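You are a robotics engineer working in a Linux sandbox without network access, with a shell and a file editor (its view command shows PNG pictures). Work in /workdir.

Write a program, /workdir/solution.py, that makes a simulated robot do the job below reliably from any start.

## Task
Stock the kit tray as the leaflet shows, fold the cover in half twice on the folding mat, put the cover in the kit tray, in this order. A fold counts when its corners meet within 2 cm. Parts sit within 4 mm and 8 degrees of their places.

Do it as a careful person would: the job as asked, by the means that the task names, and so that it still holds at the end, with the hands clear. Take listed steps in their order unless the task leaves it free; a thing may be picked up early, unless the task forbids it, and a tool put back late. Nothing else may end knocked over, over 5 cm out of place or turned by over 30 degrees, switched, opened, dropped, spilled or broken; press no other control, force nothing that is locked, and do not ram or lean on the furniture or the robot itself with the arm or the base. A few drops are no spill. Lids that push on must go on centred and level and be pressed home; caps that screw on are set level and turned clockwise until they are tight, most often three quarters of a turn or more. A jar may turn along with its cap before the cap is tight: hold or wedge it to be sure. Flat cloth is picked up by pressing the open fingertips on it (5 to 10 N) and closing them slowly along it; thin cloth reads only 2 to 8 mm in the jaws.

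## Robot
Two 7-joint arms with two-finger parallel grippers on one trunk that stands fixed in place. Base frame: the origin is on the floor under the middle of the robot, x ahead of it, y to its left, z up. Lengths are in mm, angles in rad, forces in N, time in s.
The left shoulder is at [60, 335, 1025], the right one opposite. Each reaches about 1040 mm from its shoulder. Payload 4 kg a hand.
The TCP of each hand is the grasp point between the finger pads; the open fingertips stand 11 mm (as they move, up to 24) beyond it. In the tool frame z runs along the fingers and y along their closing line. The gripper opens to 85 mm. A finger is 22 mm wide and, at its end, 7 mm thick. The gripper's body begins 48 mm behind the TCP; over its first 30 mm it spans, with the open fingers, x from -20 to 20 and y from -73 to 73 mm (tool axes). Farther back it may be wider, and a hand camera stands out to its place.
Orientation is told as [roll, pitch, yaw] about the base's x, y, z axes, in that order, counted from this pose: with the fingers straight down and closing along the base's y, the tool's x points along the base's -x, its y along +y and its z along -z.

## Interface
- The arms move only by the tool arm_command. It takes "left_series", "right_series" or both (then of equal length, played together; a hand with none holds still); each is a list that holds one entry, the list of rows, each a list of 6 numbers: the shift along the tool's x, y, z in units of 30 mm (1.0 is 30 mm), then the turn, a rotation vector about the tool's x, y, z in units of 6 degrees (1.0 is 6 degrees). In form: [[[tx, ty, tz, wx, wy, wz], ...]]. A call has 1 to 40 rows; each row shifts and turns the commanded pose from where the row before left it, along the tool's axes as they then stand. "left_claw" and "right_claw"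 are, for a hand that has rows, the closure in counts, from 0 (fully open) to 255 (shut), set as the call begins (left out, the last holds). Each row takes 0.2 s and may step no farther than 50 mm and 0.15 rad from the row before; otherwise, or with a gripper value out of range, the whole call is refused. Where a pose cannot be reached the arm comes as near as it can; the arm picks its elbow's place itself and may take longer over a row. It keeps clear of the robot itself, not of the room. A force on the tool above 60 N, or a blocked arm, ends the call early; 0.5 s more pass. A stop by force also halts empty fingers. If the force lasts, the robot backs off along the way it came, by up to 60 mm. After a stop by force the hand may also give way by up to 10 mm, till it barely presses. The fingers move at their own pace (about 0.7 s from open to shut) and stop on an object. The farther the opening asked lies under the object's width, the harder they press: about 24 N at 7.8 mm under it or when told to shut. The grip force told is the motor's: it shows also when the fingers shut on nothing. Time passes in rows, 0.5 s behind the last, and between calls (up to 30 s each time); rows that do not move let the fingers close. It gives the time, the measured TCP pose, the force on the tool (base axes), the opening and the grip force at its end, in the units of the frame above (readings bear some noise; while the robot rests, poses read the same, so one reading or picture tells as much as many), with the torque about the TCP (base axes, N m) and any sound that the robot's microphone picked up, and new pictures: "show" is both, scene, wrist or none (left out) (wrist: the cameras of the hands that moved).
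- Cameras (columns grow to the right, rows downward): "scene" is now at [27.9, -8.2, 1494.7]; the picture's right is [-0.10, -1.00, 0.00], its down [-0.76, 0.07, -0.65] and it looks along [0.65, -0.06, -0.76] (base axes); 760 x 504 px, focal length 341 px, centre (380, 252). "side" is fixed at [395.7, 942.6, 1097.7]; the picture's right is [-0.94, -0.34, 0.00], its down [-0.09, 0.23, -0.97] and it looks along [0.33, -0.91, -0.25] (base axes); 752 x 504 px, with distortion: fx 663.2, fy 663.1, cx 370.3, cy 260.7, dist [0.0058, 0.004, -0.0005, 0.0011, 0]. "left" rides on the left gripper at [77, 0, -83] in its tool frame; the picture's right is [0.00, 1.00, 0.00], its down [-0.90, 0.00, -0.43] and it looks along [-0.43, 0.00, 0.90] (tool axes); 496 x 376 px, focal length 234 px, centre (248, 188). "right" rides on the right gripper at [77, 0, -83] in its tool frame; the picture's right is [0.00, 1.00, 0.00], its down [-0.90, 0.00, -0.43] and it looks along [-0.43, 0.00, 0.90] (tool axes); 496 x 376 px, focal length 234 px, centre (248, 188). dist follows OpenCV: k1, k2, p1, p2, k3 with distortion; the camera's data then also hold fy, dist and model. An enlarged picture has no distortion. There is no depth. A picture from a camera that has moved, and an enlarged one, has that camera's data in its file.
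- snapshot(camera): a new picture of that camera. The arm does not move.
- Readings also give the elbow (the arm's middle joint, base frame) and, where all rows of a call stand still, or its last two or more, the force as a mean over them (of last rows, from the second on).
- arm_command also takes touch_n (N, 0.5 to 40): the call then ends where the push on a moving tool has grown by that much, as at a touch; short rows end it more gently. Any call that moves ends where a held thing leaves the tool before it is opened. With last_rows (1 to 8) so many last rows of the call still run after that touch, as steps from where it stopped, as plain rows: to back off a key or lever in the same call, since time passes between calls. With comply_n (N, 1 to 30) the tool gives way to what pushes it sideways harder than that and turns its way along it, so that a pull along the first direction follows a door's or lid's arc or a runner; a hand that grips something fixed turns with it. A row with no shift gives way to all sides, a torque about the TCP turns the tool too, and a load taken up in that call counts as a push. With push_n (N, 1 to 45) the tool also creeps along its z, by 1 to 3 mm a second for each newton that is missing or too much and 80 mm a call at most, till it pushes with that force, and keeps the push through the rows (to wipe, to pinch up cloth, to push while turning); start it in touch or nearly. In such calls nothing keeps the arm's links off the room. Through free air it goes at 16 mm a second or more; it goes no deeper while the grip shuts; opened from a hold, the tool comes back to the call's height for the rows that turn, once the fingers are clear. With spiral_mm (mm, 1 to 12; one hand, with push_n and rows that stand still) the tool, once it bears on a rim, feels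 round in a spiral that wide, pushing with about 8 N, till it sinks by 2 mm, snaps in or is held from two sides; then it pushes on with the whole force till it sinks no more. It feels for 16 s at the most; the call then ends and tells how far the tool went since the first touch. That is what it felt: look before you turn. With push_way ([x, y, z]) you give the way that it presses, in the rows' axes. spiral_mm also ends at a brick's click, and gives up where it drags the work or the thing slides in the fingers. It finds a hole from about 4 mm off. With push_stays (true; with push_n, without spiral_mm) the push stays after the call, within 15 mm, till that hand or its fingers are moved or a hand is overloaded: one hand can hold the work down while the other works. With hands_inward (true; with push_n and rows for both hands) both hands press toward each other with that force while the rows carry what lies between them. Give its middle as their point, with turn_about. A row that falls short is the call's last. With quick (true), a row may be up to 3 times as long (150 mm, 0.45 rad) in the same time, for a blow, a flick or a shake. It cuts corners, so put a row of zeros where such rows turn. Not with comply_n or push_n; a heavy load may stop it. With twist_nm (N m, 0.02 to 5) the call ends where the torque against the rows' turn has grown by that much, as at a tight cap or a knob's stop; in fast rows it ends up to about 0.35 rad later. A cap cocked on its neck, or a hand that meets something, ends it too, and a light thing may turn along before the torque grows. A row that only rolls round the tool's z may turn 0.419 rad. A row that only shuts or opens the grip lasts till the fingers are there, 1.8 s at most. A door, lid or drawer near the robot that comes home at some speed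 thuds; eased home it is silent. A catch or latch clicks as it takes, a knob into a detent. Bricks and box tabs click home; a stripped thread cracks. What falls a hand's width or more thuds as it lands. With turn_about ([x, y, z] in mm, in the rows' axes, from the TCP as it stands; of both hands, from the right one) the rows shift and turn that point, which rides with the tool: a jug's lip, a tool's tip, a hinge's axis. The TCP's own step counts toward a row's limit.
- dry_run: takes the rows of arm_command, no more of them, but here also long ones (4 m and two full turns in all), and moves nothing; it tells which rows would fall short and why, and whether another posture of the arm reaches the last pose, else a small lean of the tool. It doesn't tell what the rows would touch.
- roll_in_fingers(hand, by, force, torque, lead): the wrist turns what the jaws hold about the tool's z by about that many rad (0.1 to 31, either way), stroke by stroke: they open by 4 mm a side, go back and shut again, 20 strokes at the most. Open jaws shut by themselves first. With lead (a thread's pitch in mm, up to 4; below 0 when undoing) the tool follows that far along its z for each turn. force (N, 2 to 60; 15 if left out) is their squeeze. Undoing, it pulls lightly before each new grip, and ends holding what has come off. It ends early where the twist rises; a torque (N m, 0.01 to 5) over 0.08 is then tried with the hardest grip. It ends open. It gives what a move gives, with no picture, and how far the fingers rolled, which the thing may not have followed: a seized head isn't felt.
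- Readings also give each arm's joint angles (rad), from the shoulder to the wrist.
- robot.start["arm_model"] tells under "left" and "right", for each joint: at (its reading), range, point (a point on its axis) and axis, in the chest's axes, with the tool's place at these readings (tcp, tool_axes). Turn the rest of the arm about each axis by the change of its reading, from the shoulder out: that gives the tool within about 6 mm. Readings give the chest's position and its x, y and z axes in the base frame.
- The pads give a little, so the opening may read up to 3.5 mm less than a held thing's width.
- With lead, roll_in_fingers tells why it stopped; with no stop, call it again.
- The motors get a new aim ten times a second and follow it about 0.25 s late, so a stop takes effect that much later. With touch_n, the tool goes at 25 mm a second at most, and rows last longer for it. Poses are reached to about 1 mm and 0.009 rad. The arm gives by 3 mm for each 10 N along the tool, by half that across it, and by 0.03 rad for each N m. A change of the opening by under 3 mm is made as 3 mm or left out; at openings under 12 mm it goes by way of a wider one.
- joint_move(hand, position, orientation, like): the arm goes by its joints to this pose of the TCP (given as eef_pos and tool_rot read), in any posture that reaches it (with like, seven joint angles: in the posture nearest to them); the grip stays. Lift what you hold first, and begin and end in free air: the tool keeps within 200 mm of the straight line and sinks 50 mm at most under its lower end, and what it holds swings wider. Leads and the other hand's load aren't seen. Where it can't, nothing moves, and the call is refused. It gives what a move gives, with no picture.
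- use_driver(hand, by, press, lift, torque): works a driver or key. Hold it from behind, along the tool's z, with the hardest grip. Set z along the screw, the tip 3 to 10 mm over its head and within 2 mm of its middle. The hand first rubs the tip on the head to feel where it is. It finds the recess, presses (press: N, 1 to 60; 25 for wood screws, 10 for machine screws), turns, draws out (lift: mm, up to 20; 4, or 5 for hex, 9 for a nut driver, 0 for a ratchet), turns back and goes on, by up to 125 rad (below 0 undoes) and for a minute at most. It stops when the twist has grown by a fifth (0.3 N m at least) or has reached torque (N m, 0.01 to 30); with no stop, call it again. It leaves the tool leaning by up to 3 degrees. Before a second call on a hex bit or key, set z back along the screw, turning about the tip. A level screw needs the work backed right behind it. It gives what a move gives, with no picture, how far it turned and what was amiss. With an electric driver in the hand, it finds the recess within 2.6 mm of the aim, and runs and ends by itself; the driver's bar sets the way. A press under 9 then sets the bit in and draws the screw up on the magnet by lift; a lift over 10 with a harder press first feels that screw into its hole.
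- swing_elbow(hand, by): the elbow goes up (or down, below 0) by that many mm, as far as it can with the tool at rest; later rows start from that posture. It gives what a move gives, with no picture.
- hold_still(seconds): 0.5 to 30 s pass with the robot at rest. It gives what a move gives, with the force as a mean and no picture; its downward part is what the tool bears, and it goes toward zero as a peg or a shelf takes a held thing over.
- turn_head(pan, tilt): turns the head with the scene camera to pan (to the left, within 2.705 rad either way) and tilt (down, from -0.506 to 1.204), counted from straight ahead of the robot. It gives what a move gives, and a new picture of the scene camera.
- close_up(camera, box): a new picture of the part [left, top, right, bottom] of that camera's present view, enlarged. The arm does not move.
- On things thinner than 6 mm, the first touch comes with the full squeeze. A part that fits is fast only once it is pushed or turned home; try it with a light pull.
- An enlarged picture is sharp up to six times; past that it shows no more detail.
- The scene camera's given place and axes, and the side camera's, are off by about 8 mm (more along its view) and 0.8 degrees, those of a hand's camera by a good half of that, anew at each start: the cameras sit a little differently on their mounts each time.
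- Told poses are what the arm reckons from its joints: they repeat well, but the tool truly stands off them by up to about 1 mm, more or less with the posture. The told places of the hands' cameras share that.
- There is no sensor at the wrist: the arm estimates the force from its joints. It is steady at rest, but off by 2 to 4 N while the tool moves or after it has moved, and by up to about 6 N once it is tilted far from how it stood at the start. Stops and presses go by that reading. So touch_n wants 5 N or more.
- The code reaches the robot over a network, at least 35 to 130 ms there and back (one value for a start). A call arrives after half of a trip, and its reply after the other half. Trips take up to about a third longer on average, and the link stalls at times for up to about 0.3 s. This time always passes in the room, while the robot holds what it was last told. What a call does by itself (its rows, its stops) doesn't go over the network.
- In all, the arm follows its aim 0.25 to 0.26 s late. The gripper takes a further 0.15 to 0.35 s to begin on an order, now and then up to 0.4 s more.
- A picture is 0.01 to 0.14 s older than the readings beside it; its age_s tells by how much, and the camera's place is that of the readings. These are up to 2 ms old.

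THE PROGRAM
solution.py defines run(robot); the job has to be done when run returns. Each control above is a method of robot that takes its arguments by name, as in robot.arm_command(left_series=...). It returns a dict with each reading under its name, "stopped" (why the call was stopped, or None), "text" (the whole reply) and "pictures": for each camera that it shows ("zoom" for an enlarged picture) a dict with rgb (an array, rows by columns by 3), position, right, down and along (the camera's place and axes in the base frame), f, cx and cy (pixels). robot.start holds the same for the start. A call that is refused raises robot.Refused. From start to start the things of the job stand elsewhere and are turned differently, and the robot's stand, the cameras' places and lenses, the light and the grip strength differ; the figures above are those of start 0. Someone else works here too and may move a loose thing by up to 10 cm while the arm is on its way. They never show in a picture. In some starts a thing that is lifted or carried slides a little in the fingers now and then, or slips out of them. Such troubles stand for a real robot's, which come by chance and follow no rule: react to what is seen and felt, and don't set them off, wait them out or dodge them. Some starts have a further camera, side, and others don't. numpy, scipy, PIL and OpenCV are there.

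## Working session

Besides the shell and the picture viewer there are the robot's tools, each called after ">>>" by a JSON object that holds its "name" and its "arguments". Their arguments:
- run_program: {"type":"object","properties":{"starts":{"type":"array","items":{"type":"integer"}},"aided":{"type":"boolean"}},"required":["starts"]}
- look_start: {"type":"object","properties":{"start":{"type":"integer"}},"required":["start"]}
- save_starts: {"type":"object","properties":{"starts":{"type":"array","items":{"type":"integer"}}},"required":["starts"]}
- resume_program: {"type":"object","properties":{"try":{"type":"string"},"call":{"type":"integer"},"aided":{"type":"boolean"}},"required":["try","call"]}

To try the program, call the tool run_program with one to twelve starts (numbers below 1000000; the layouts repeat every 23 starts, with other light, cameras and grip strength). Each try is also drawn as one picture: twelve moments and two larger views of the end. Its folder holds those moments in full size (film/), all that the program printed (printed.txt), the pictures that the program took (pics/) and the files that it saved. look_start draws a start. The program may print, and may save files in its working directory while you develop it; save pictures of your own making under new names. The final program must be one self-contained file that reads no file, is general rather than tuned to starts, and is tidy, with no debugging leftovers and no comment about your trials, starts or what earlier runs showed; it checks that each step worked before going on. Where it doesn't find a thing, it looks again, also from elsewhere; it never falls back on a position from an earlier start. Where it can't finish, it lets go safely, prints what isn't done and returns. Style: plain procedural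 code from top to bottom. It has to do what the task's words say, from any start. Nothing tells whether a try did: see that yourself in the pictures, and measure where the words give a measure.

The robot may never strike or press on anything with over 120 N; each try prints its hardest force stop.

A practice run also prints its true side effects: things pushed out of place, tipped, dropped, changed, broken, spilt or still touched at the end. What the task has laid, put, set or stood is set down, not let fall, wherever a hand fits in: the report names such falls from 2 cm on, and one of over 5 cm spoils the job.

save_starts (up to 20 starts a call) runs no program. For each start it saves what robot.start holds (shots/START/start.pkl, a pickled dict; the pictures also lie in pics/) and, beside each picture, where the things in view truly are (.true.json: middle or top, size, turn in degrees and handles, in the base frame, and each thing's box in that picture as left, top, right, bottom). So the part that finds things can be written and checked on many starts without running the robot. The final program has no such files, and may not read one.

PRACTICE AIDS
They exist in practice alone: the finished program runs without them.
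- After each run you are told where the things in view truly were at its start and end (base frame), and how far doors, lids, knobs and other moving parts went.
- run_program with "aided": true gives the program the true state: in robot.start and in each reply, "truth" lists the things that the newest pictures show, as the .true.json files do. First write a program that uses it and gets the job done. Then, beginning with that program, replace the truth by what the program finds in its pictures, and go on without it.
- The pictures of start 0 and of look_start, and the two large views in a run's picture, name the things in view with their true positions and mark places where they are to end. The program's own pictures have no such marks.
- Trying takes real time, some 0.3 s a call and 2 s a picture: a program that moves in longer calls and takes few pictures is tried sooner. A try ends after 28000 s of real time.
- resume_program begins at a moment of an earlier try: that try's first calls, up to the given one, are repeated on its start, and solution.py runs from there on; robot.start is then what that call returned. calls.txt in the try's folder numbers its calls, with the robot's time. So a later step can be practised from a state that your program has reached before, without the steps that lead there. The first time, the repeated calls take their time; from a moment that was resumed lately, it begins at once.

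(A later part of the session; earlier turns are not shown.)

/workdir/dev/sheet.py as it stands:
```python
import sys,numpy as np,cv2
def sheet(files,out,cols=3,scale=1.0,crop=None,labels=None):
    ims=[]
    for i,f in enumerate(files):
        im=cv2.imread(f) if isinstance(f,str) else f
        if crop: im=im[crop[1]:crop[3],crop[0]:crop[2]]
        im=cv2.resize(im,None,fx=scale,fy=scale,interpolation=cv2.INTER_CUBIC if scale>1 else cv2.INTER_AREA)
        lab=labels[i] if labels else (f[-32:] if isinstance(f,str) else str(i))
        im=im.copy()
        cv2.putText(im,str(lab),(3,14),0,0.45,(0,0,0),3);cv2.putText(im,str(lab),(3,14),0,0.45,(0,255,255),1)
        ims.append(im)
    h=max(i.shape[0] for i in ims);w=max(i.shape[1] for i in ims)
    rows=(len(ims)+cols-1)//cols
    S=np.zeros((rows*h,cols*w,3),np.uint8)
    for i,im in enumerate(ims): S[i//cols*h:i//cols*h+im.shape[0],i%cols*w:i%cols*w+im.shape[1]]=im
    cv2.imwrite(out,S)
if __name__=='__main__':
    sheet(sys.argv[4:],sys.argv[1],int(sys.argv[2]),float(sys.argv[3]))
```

View /workdir/runs/003_start0/film.png

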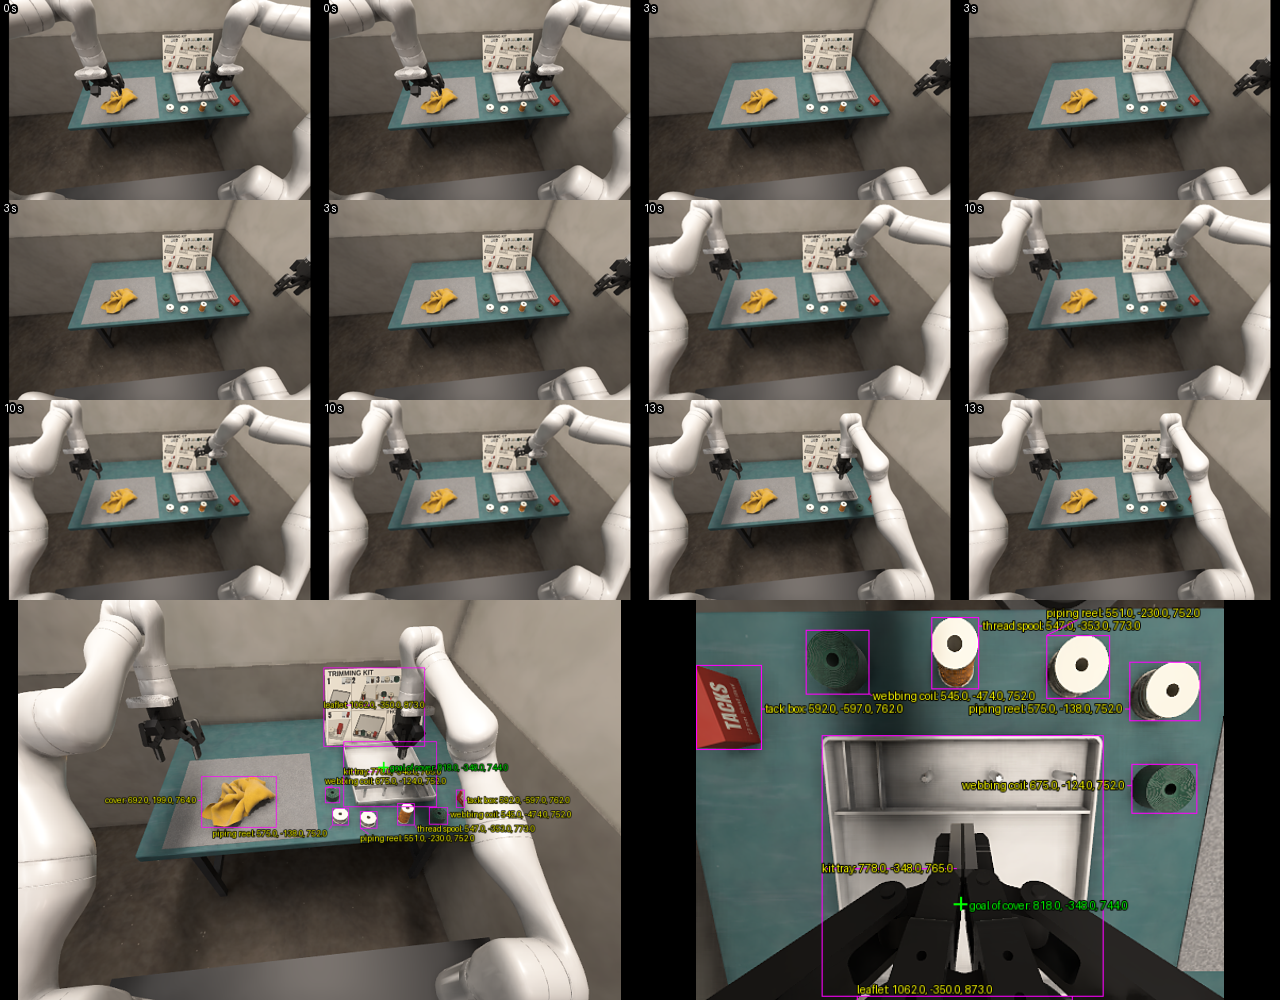

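View /workdir/runs/003_start0/pics/002_zoom.png

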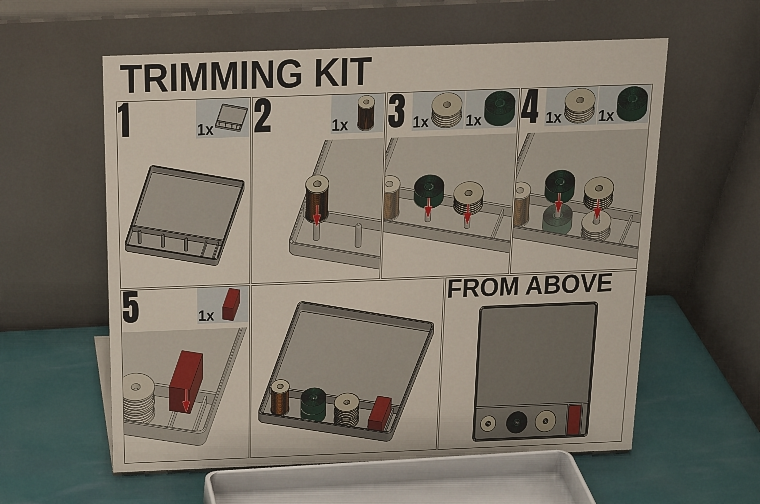

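View /workdir/runs/003_start0/pics/003_zoom.png

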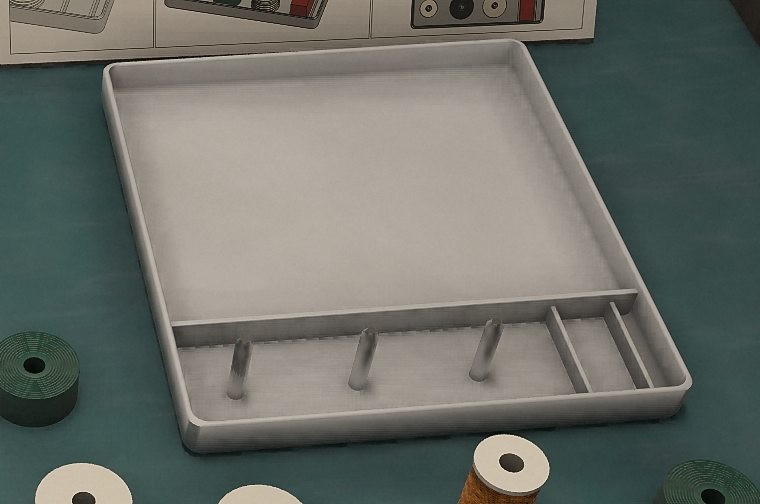

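View /workdir/runs/003_start0/pics/004_zoom.png

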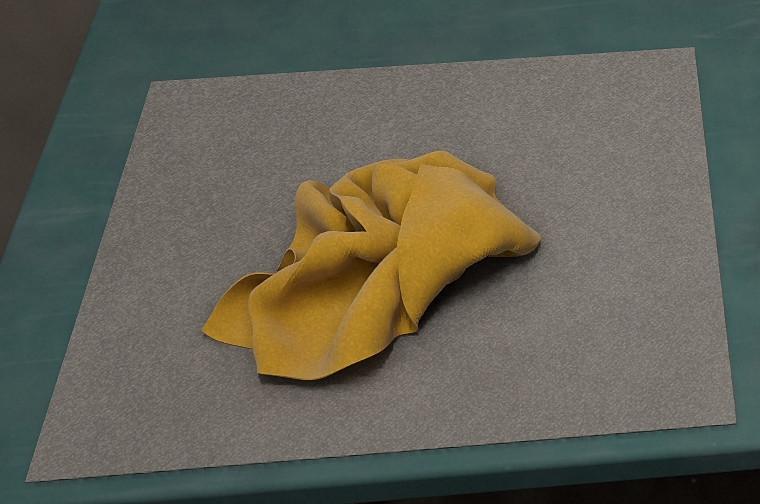

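View /workdir/runs/003_start0/pics/008_zoom.png

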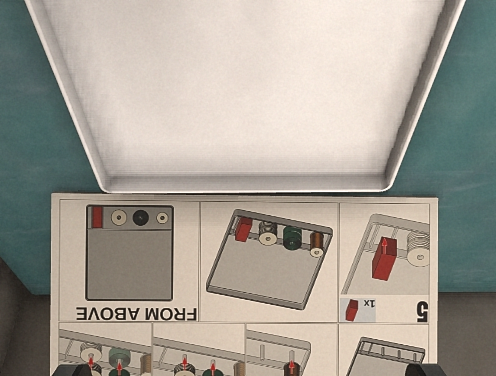

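View /workdir/runs/003_start0/pics/010_zoom.png

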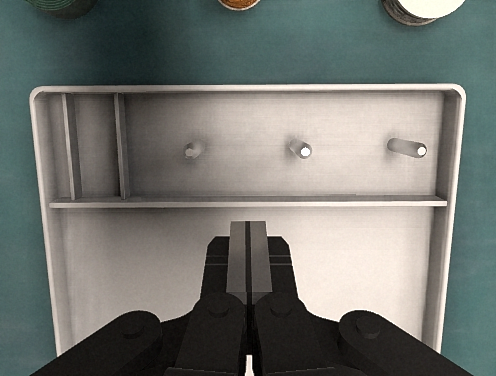

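```bash
cd /workdir; cat > dev/cam.py <<'E'
import numpy as np, cv2, json, pickle, glob
def load(path):
    p=json.load(open(path.replace('.png','.json')))
    for k in ('position','right','down','along'): p[k]=np.array(p[k],float)
    p['rgb']=cv2.imread(path)[:,:,::-1].copy()
    return p
def proj(p,X):
    d=np.asarray(X,float)-p['position']
    z=d@p['along']
    return np.stack([p['cx']+p['f']*(d@p['right'])/z,p['cy']+p['f']*(d@p['down'])/z],-1)
def ray(p,uv):
    uv=np.asarray(uv,float)
    return p['along']+((uv[...,:1]-p['cx'])*p['right']+(uv[...,1:]-p['cy'])*p['down'])/p['f']
def onz(p,uv,z):
    d=ray(p,uv); return p['position']+d*((z-p['position'][2])/d[...,2:])
E
python3 - <<'E'
import sys; sys.path.insert(0,'dev')
from cam import *
from sheet import sheet
p=load('runs/003_start0/pics/004_zoom.png')
print('mat',onz(p,[[151,81],[694,47],[736,423],[26,482]],742).round())
p=load('runs/003_start0/pics/001_scene.png')
ims=[]
for i in range(23):
    d=pickle.load(open(f'shots/{i}/start.pkl','rb')); p=d['pictures']['scene']
    ty=None
    for c in ('scene','right','left','side'):
        for t in json.load(open(f'shots/{i}/pics/000_{c}.true.json'))['things']:
            if t['name']=='kit tray' and 'centre' in t: ty=t['centre'][1]
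            if t['name'] in('leaflet','folding mat') and c!='scene': print(i,t)
    if ty is None: ty={3:-348,4:-348,7:-298,12:-298,15:-348,21:-248}.get(i,-348)
    u,v=np.meshgrid(np.linspace(200,-200,280),np.linspace(1,0,200))
    X=np.stack([960+v*190,ty+u,740+v*270],-1)
    m=proj(p,X).astype(np.float32)
    ims.append(cv2.remap(p['rgb'][:,:,::-1],m[...,0],m[...,1],cv2.INTER_CUBIC))
sheet(ims,'view/a.png',6)
E
cat > dev/base0.py <<'E'
import numpy as np, cv2, time
from scipy.spatial.transform import Rotation as Rot
R0 = np.diag([-1.0, 1.0, -1.0])
S = {}
def rot(roll=0, pitch=0, yaw=0):
    return Rot.from_euler('xyz', [roll, pitch, yaw]).as_matrix() @ R0
def tilt(yaw, lean=0, az=0):
    return Rot.from_rotvec(lean * np.array([np.sin(az), -np.cos(az), 0])).as_matrix() @ rot(0, 0, yaw)
def pose(h):
    return np.array(S['r'][h + '_eef_pos']), rot(*S['r'][h + '_tool_rot'])
def rows_to(p, R, p1, R1, n):
    rv = Rot.from_matrix(R.T @ R1).as_rotvec() / n
    out = []
    for i in range(n):
        out.append([float(a) for a in list(R.T @ (p1 - p) / n / 30) + list(np.degrees(rv) / 6)])
        R = R @ Rot.from_rotvec(rv).as_matrix()
    return out
def go(robot, step=45, wait=0, **kw):
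    tg = {h: kw.pop(h) for h in ('left', 'right') if h in kw}
    n = 1
    for h, (p1, R1) in tg.items():
        p, R = pose(h)
        n = max(n, int(np.ceil(np.linalg.norm(np.array(p1) - p) / step)), int(np.ceil(Rot.from_matrix(R.T @ R1).magnitude() / 0.14)))
    for h, (p1, R1) in tg.items():
        kw[h + '_series'] = [rows_to(*pose(h), np.array(p1, float), R1, n) + [[0] * 6] * wait]
    t0 = time.time()
    r = S['r'] = robot.arm_command(**kw)
    report(r, tg, time.time() - t0)
    return r
def still(robot, h, n, **kw):
    t0 = time.time()
    kw[h + '_series'] = [[[0] * 6] * n]
    r = S['r'] = robot.arm_command(**kw)
    report(r, [h], time.time() - t0)
    return r
def report(r, hs, dt):
    print('t', r['t'], 'real %.1f' % dt, r['stopped'], *[(h, r[h + '_eef_pos'], r[h + '_force'], r[h + '_gripper_width'], r[h + '_finger_force'], r[h + '_joint angles']) for h in hs])
    for l in r['text'].split('\n'):
        if not l.startswith(('t:', 'left_', 'right_', 'chest', 'head', 'left joints', 'right joints')): print('   !', l)
    for t in r.get('truth', []) if isinstance(r.get('truth', []), list) else []:
        if t['name'] == 'cover': print('   cover', t)
E
cat dev/base0.py > solution.py; cat >> solution.py <<'E'
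def run(robot):
    S['r'] = robot.start
    print(type(robot.start['truth']), str(robot.start['truth'])[:300])
    go(robot, left=([500, 200, 1000], tilt(1.5)), right=([400, -300, 1050], tilt(-1.5)))
    go(robot, left=([640, 200, 950], tilt(np.pi, 0.44)), right=([450, -200, 1050], tilt(-2.0, 1.2, 1.0)), show='both')
    robot.close_up(camera='scene', box=[350, 150, 650, 350])
    go(robot, left=([690, 200, 850], tilt(np.pi)))
    go(robot, left=([690, 200, 755], tilt(np.pi)), touch_n=8, show='wrist')
    still(robot, 'left', 5, left_claw=255, show='wrist')
    go(robot, left=([650, 200, 950], tilt(np.pi)), show='both')
    go(robot, left=([600, 200, 1200], tilt(np.pi, 0.6)), show='both', wait=4)
    robot.close_up(camera='scene', box=[100, 30, 400, 330])
    robot.snapshot(camera='side')
E
```

```text
mat [[935. 447. 742.]
 [935. -53. 742.]
 [513. -53. 742.]
 [513. 445. 742.]]
2 {'name': 'folding mat', 'top': [718.0, 192.0, 742.0], 'size': [500.0, 420.0], 'yaw': -90.0}
2 {'name': 'folding mat', 'top': [718.0, 192.0, 742.0], 'size': [500.0, 420.0], 'yaw': -90.0}
2 {'name': 'folding mat', 'top': [718.0, 192.0, 742.0], 'size': [500.0, 420.0], 'yaw': -90.0}
3 {'name': 'folding mat', 'top': [718.0, 192.0, 742.0], 'size': [500.0, 420.0], 'yaw': -90.0}
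3 {'name': 'folding mat', 'top': [718.0, 192.0, 742.0], 'size': [500.0, 420.0], 'yaw': -90.0}
3 {'name': 'folding mat', 'top': [718.0, 192.0, 742.0], 'size': [500.0, 420.0], 'yaw': -90.0}
5 {'name': 'folding mat', 'top': [718.0, 192.0, 742.0], 'size': [500.0, 420.0], 'yaw': -90.0}
5 {'name': 'folding mat', 'top': [718.0, 192.0, 742.0], 'size': [500.0, 420.0], 'yaw': -90.0}
5 {'name': 'folding mat', 'top': [718.0, 192.0, 742.0], 'size': [500.0, 420.0], 'yaw': -90.0}
6 {'name': 'folding mat', 'top': [718.0, 192.0, 742.0], 'size': [500.0, 420.0], 'yaw': -90.0}
6 {'name': 'folding mat', 'top': [718.0, 192.0, 742.0], 'size': [500.0, 420.0], 'yaw': -90.0}
6 {'name': 'folding mat', 'top': [718.0, 192.0, 742.0], 'size': [500.0, 420.0], 'yaw': -90.0}
8 {'name': 'folding mat', 'top': [718.0, 242.0, 742.0], 'size': [500.0, 420.0], 'yaw': -90.0}
8 {'name': 'folding mat', 'top': [718.0, 242.0, 742.0], 'size': [500.0, 420.0], 'yaw': -90.0}
8 {'name': 'folding mat', 'top': [718.0, 242.0, 742.0], 'size': [500.0, 420.0], 'yaw': -90.0}
9 {'name': 'folding mat', 'top': [718.0, 292.0, 742.0], 'size': [500.0, 420.0], 'yaw': -90.0}
9 {'name': 'folding mat', 'top': [718.0, 292.0, 742.0], 'size': [500.0, 420.0], 'yaw': -90.0}
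9 {'name': 'folding mat', 'top': [718.0, 292.0, 742.0], 'size': [500.0, 420.0], 'yaw': -90.0}
10 {'name': 'folding mat', 'top': [718.0, 292.0, 742.0], 'size': [500.0, 420.0], 'yaw': -90.0}
10 {'name': 'folding mat', 'top': [718.0, 292.0, 742.0], 'size': [500.0, 420.0], 'yaw': -90.0}
10 {'name': 'folding mat', 'top': [718.0, 292.0, 742.0], 'size': [500.0, 420.0], 'yaw': -90.0}
11 {'name': 'folding mat', 'top': [718.0, 192.0, 742.0], 'size': [500.0, 420.0], 'yaw': -90.0}
11 {'name': 'folding mat', 'top': [718.0, 192.0, 742.0], 'size': [500.0, 420.0], 'yaw': -90.0}
11 {'name': 'folding mat', 'top': [718.0, 192.0, 742.0], 'size': [500.0, 420.0], 'yaw': -90.0}
15 {'name': 'folding mat', 'top': [718.0, 192.0, 742.0], 'size': [500.0, 420.0], 'yaw': -90.0}
15 {'name': 'folding mat', 'top': [718.0, 192.0, 742.0], 'size': [500.0, 420.0], 'yaw': -90.0}
15 {'name': 'folding mat', 'top': [718.0, 192.0, 742.0], 'size': [500.0, 420.0], 'yaw': -90.0}
17 {'name': 'folding mat', 'top': [718.0, 242.0, 742.0], 'size': [500.0, 420.0], 'yaw': -90.0}
17 {'name': 'folding mat', 'top': [718.0, 242.0, 742.0], 'size': [500.0, 420.0], 'yaw': -90.0}
17 {'name': 'folding mat', 'top': [718.0, 242.0, 742.0], 'size': [500.0, 420.0], 'yaw': -90.0}
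18 {'name': 'folding mat', 'top': [718.0, 192.0, 742.0], 'size': [500.0, 420.0], 'yaw': -90.0}
18 {'name': 'folding mat', 'top': [718.0, 192.0, 742.0], 'size': [500.0, 420.0], 'yaw': -90.0}
18 {'name': 'folding mat', 'top': [718.0, 192.0, 742.0], 'size': [500.0, 420.0], 'yaw': -90.0}
19 {'name': 'folding mat', 'top': [718.0, 192.0, 742.0], 'size': [500.0, 420.0], 'yaw': -90.0}
19 {'name': 'folding mat', 'top': [718.0, 192.0, 742.0], 'size': [500.0, 420.0], 'yaw': -90.0}
19 {'name': 'folding mat', 'top': [718.0, 192.0, 742.0], 'size': [500.0, 420.0], 'yaw': -90.0}
20 {'name': 'folding mat', 'top': [718.0, 292.0, 742.0], 'size': [500.0, 420.0], 'yaw': -90.0}
20 {'name': 'folding mat', 'top': [718.0, 292.0, 742.0], 'size': [500.0, 420.0], 'yaw': -90.0}
20 {'name': 'folding mat', 'top': [718.0, 292.0, 742.0], 'size': [500.0, 420.0], 'yaw': -90.0}
21 {'name': 'folding mat', 'top': [718.0, 292.0, 742.0], 'size': [500.0, 420.0], 'yaw': -90.0}
21 {'name': 'folding mat', 'top': [718.0, 292.0, 742.0], 'size': [500.0, 420.0], 'yaw': -90.0}
21 {'name': 'folding mat', 'top': [718.0, 292.0, 742.0], 'size': [500.0, 420.0], 'yaw': -90.0}
22 {'name': 'folding mat', 'top': [718.0, 242.0, 742.0], 'size': [500.0, 420.0], 'yaw': -90.0}
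22 {'name': 'folding mat', 'top': [718.0, 242.0, 742.0], 'size': [500.0, 420.0], 'yaw': -90.0}
22 {'name': 'folding mat', 'top': [718.0, 242.0, 742.0], 'size': [500.0, 420.0], 'yaw': -90.0}
```

View /workdir/view/a.png

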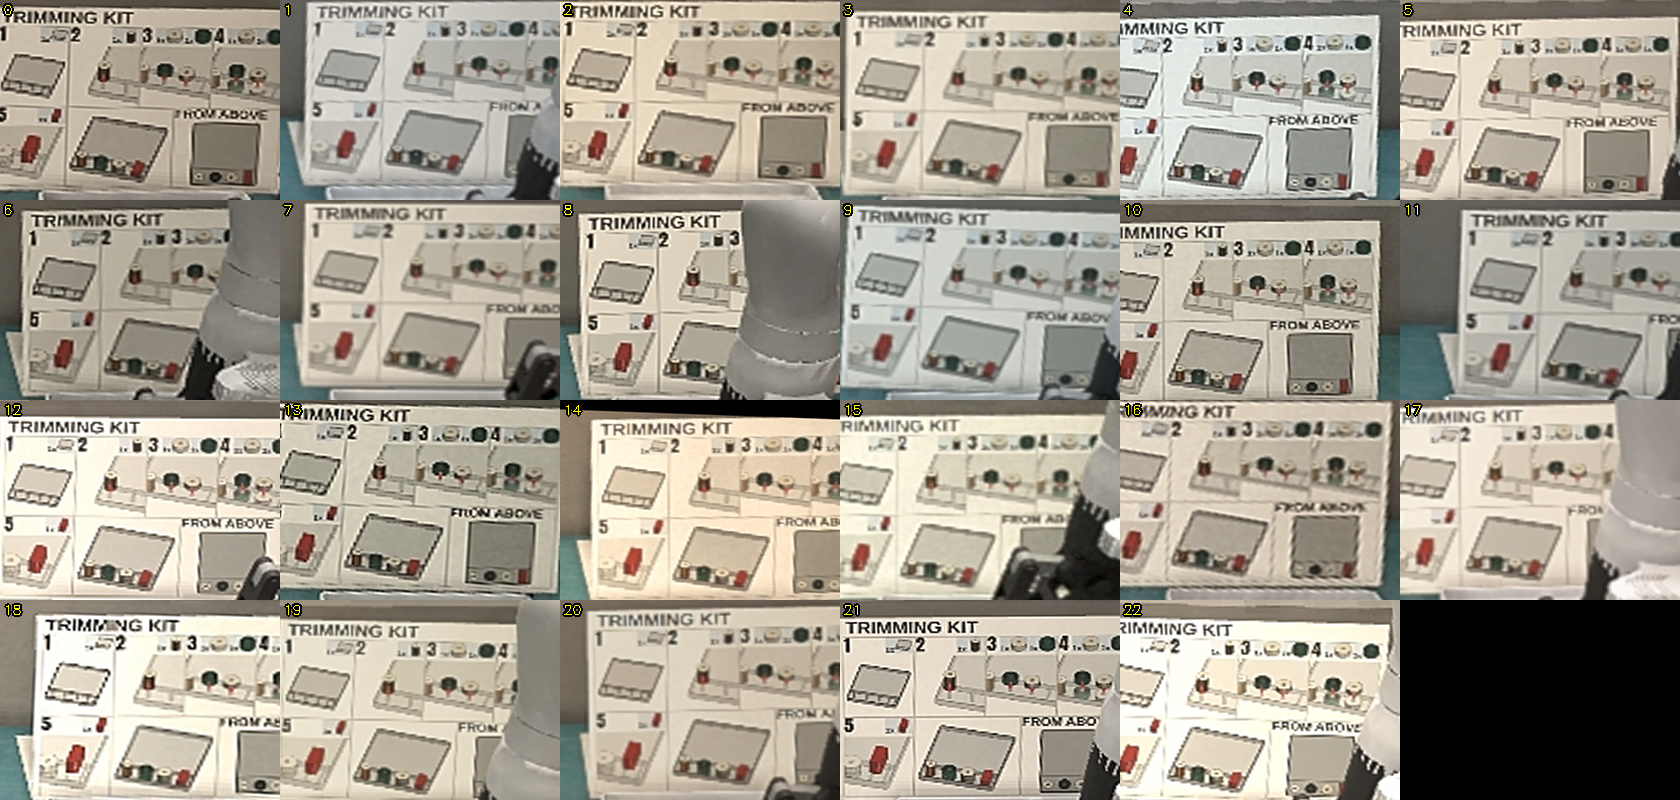

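>>> {"name": "run_program", "arguments": {"starts": [0], "aided": true}}

```text
start 0: the program ran to its end; ended at 22 s after 10 calls; force stops 0; side effects: wkit cover is still touched; pressed on wally- with the arm or base; picture: runs/004_start0/film.png
truly, at the start (base frame, mm): thread spool middle [547.0, -353.0, 773.0], turned 141.0 degrees; webbing coil middle [675.0, -124.0, 752.0], turned -157.0 degrees; piping reel middle [575.0, -138.0, 752.0], turned -118.0 degrees; webbing coil middle [545.0, -474.0, 752.0], turned -28.0 degrees; piping reel middle [551.0, -230.0, 752.0], turned 92.0 degrees; tack box middle [592.0, -597.0, 762.0], turned 103.0 degrees; cover middle [692.0, 199.0, 764.0], its own corners [[776.0, 234.0, 743.0], [728.0, 108.0, 743.0], [747.0, 175.0, 790.0], [626.0, 341.0, 748.0]], 23% lying open; kit tray top [818.0, -348.0, 744.0], turned -90.0 degrees; kit tray middle [778.0, -348.0, 765.0], turned -90.0 degrees
truly, at the end (base frame, mm): thread spool middle [547.0, -353.0, 773.0], turned 141.0 degrees; webbing coil middle [675.0, -124.0, 752.0], turned -157.0 degrees; piping reel middle [575.0, -138.0, 752.0], turned -118.0 degrees; webbing coil middle [545.0, -474.0, 752.0], turned -28.0 degrees; piping reel middle [551.0, -230.0, 752.0], turned 92.0 degrees; tack box middle [592.0, -597.0, 762.0], turned 103.0 degrees; cover middle [621.0, 201.0, 1160.0], its own corners [[676.0, 267.0, 1153.0], [671.0, 145.0, 1117.0], [608.0, 177.0, 1204.0], [582.0, 266.0, 1004.0]], 11% lying open; folding mat top [718.0, 192.0, 742.0], turned -90.0 degrees; kit tray top [818.0, -348.0, 744.0], turned -90.0 degrees
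0, 743.0], [777.0, 159.0, 771.0]], 'top_z': 803.0, 'own_corners': [[776.0, 234.0, 743.0], [728.0, 108.0, 743.0], [747.0, 175.0, 790.0], [626.0, 341.0, 748.0]], 'lies_open': 0.23}
t 12.7 real 12.5 None ('left', [691.1, 198.4, 758.7], [-0.6, -2.0, 6.2], 85.8, 0.9, [0.244, 1.075, 0.101, 1.019, -0.11, 1.045, -0.14])
   ! the right upper arm leant on something, up to 33 N
   ! hardest press of base, trunk or arm so far: 155 N
   ! stops so far: 1
   cover {'name': 'cover', 'centre': [693.0, 198.0, 757.0], 'corners': [[625.0, 341.0, 747.0], [570.0, 229.0, 764.0], [701.0, 85.0, 748.0], [780.0, 195.0, 754.0]], 'top_z': 795.0, 'own_corners': [[776.0, 234.0, 743.0], [727.0, 107.0, 743.0], [724.0, 174.0, 784.0], [625.0, 341.0, 747.0]], 'lies_open': 0.24}
t 16.7 real 21.4 None ('left', [693.9, 195.2, 771.2], [-2.0, -3.7, 19.4], 10.2, 24.0, [0.244, 1.059, 0.099, 1.009, -0.113, 1.063, -0.145])
   ! the right upper arm leant on something, up to 41 N
   ! hardest press of base, trunk or arm so far: 155 N
   ! stops so far: 1
   cover {'name': 'cover', 'centre': [694.0, 200.0, 758.0], 'corners': [[628.0, 340.0, 748.0], [571.0, 212.0, 748.0], [721.0, 110.0, 743.0], [785.0, 211.0, 747.0]], 'top_z': 805.0, 'own_corners': [[777.0, 238.0, 743.0], [721.0, 110.0, 743.0], [707.0, 179.0, 782.0], [628.0, 340.0, 748.0]], 'lies_open': 0.21}
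t 19.5 real 16.0 None ('left', [649.3, 200.8, 934.7], [0.4, -0.5, -0.5], 5.1, 24.3, [0.269, 0.799, 0.113, 1.009, -0.075, 1.351, -0.169])
   ! the right upper arm leant on something, up to 37 N
   ! hardest press of base, trunk or arm so far: 155 N
   ! stops so far: 1
   cover {'name': 'cover', 'centre': [653.0, 203.0, 890.0], 'corners': [[559.0, 271.0, 798.0], [540.0, 197.0, 870.0], [738.0, 151.0, 855.0], [747.0, 213.0, 874.0]], 'top_z': 969.0, 'own_corners': [[716.0, 240.0, 849.0], [698.0, 155.0, 820.0], [659.0, 177.0, 933.0], [602.0, 265.0, 762.0]], 'lies_open': 0.12}
t 22.1 real 14.4 None ('left', [600.6, 199.6, 1200.1], [0.0, -0.1, -1.1], 5.1, 24.1, [0.471, 0.182, 0.161, 1.335, 0.178, 1.066, -0.361])
   ! the right upper arm leant on something, up to 29 N
   ! hardest press of base, trunk or arm so far: 155 N
   ! stops so far: 1
   cover {'name': 'cover', 'centre': [621.0, 201.0, 1161.0], 'corners': [[557.0, 257.0, 1016.0], [541.0, 182.0, 1090.0], [692.0, 126.0, 1172.0], [690.0, 253.0, 1175.0]], 'top_z': 1239.0, 'own_corners': [[676.0, 267.0, 1153.0], [670.0, 146.0, 1117.0], [608.0, 177.0, 1204.0], [582.0, 263.0, 1003.0]], 'lies_open': 0.11}
```

```bash
cd /workdir; d=$(ls -d runs/* | tail -1); cat $d/printed.txt; ls $d/pics | grep png | xargs
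```

```text
<class 'list'> [{'name': 'thread spool', 'centre': [547.0, -353.0, 773.0], 'size': [38.0, 36.0, 66.0], 'yaw': 141.0, 'tilt': 0, 'foot_top_z': [740.0, 806.0]}, {'name': 'webbing coil', 'centre': [675.0, -124.0, 752.0], 'size': [52.0, 49.0, 24.0], 'yaw': -157.0, 'tilt': 0, 'foot_top_z': [740.0, 764.0]}, {'name': 'pi
t 2.8 real 2.1 None ('left', [499.6, 200.4, 999.7], [-0.2, -1.3, -0.6], 85.1, 0.1, [0.091, 0.417, -0.286, 1.499, 0.12, 1.246, 1.244]) ('right', [399.7, -300.2, 1049.3], [-0.3, 0.5, -1.1], 85.1, 0.1, [-0.894, 0.258, -1.203, 1.728, 0.243, 1.325, 1.281])
   cover {'name': 'cover', 'centre': [692.0, 199.0, 764.0], 'corners': [[626.0, 341.0, 748.0], [568.0, 246.0, 755.0], [699.0, 84.0, 743.0], [777.0, 159.0, 771.0]], 'top_z': 803.0, 'own_corners': [[776.0, 234.0, 743.0], [728.0, 108.0, 743.0], [747.0, 175.0, 790.0], [626.0, 341.0, 748.0]], 'lies_open': 0.23}
t 6.5 real 5.1 stopped in row 13 (right hand): the arm was blocked (upper arm on something outside); the commanded pose is now the measured one ('left', [635.2, 198.7, 952.5], [0.4, -1.1, -0.8], 85.1, 0.1, [0.386, 0.482, 0.169, 1.639, 0.009, 0.606, -0.185]) ('right', [449.6, -204.3, 1045.9], [-1.8, -2.2, -0.6], 85.1, 0.1, [-1.433, 0.829, -1.614, 2.304, -0.471, 0.225, 1.719])
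   ! the right upper arm leant on something, up to 159 N
   ! hardest press of base, trunk or arm so far: 155 N
   ! stops so far: 1
   ! stopped in row 13 (right hand): the arm was blocked (upper arm on something outside); the commanded pose is now the measured one
   cover {'name': 'cover', 'centre': [692.0, 199.0, 764.0], 'corners': [[626.0, 341.0, 748.0], [568.0, 246.0, 755.0], [699.0, 84.0, 743.0], [777.0, 159.0, 771.0]], 'top_z': 803.0, 'own_corners': [[776.0, 234.0, 743.0], [728.0, 108.0, 743.0], [747.0, 175.0, 790.0], [626.0, 341.0, 748.0]], 'lies_open': 0.23}
t 8.2 real 1.8 None ('left', [689.7, 199.8, 850.6], [-0.1, -1.4, 0.8], 85.1, 0.1, [0.25, 0.965, 0.117, 0.944, -0.098, 1.236, -0.15])
   ! the right upper arm leant on something, up to 72 N
   ! hardest press of base, trunk or arm so far: 155 N
   ! stops so far: 1
   cover {'name': 'cover', 'centre': [692.0, 199.0, 764.0], 'corners': [[626.0, 341.0, 748.0], [568.0, 246.0, 755.0], [699.0, 84.0, 743.0], [777.0, 159.0, 771.0]], 'top_z': 803.0, 'own_corners': [[776.0, 234.0, 743.0], [728.0, 108.0, 743.0], [747.0, 175.0, 790.0], [626.0, 341.0, 748.0]], 'lies_open': 0.23}
t 12.7 real 12.5 None ('left', [691.1, 198.4, 758.7], [-0.6, -2.0, 6.2], 85.8, 0.9, [0.244, 1.075, 0.101, 1.019, -0.11, 1.045, -0.14])
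   ! the right upper arm leant on something, up to 33 N
   ! hardest press of base, trunk or arm so far: 155 N
   ! stops so far: 1
   cover {'name': 'cover', 'centre': [693.0, 198.0, 757.0], 'corners': [[625.0, 341.0, 747.0], [570.0, 229.0, 764.0], [701.0, 85.0, 748.0], [780.0, 195.0, 754.0]], 'top_z': 795.0, 'own_corners': [[776.0, 234.0, 743.0], [727.0, 107.0, 743.0], [724.0, 174.0, 784.0], [625.0, 341.0, 747.0]], 'lies_open': 0.24}
t 16.7 real 21.4 None ('left', [693.9, 195.2, 771.2], [-2.0, -3.7, 19.4], 10.2, 24.0, [0.244, 1.059, 0.099, 1.009, -0.113, 1.063, -0.145])
   ! the right upper arm leant on something, up to 41 N
   ! hardest press of base, trunk or arm so far: 155 N
   ! stops so far: 1
   cover {'name': 'cover', 'centre': [694.0, 200.0, 758.0], 'corners': [[628.0, 340.0, 748.0], [571.0, 212.0, 748.0], [721.0, 110.0, 743.0], [785.0, 211.0, 747.0]], 'top_z': 805.0, 'own_corners': [[777.0, 238.0, 743.0], [721.0, 110.0, 743.0], [707.0, 179.0, 782.0], [628.0, 340.0, 748.0]], 'lies_open': 0.21}
t 19.5 real 16.0 None ('left', [649.3, 200.8, 934.7], [0.4, -0.5, -0.5], 5.1, 24.3, [0.269, 0.799, 0.113, 1.009, -0.075, 1.351, -0.169])
   ! the right upper arm leant on something, up to 37 N
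   ! hardest press of base, trunk or arm so far: 155 N
   ! stops so far: 1
   cover {'name': 'cover', 'centre': [653.0, 203.0, 890.0], 'corners': [[559.0, 271.0, 798.0], [540.0, 197.0, 870.0], [738.0, 151.0, 855.0], [747.0, 213.0, 874.0]], 'top_z': 969.0, 'own_corners': [[716.0, 240.0, 849.0], [698.0, 155.0, 820.0], [659.0, 177.0, 933.0], [602.0, 265.0, 762.0]], 'lies_open': 0.12}
t 22.1 real 14.4 None ('left', [600.6, 199.6, 1200.1], [0.0, -0.1, -1.1], 5.1, 24.1, [0.471, 0.182, 0.161, 1.335, 0.178, 1.066, -0.361])
   ! the right upper arm leant on something, up to 29 N
   ! hardest press of base, trunk or arm so far: 155 N
   ! stops so far: 1
   cover {'name': 'cover', 'centre': [621.0, 201.0, 1161.0], 'corners': [[557.0, 257.0, 1016.0], [541.0, 182.0, 1090.0], [692.0, 126.0, 1172.0], [690.0, 253.0, 1175.0]], 'top_z': 1239.0, 'own_corners': [[676.0, 267.0, 1153.0], [670.0, 146.0, 1117.0], [608.0, 177.0, 1204.0], [582.0, 263.0, 1003.0]], 'lies_open': 0.11}
000_left.png 000_right.png 000_scene.png 000_side.png 002_left.png 002_right.png 002_scene.png 003_zoom.png 005_left.png 007_left.png 008_left.png 008_scene.png 009_left.png 009_scene.png 010_zoom.png 011_side.png
```

```bash
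cd /workdir; d=runs/004_start0/pics; python3 dev/sheet.py view/a.png 2 1 $d/002_scene.png $d/003_zoom.png $d/010_zoom.png $d/011_side.png; python3 dev/sheet.py view/b.png 3 1 $d/002_left.png $d/002_right.png $d/005_left.png $d/007_left.png $d/008_left.png $d/009_left.png
```

```text
(no output)
```

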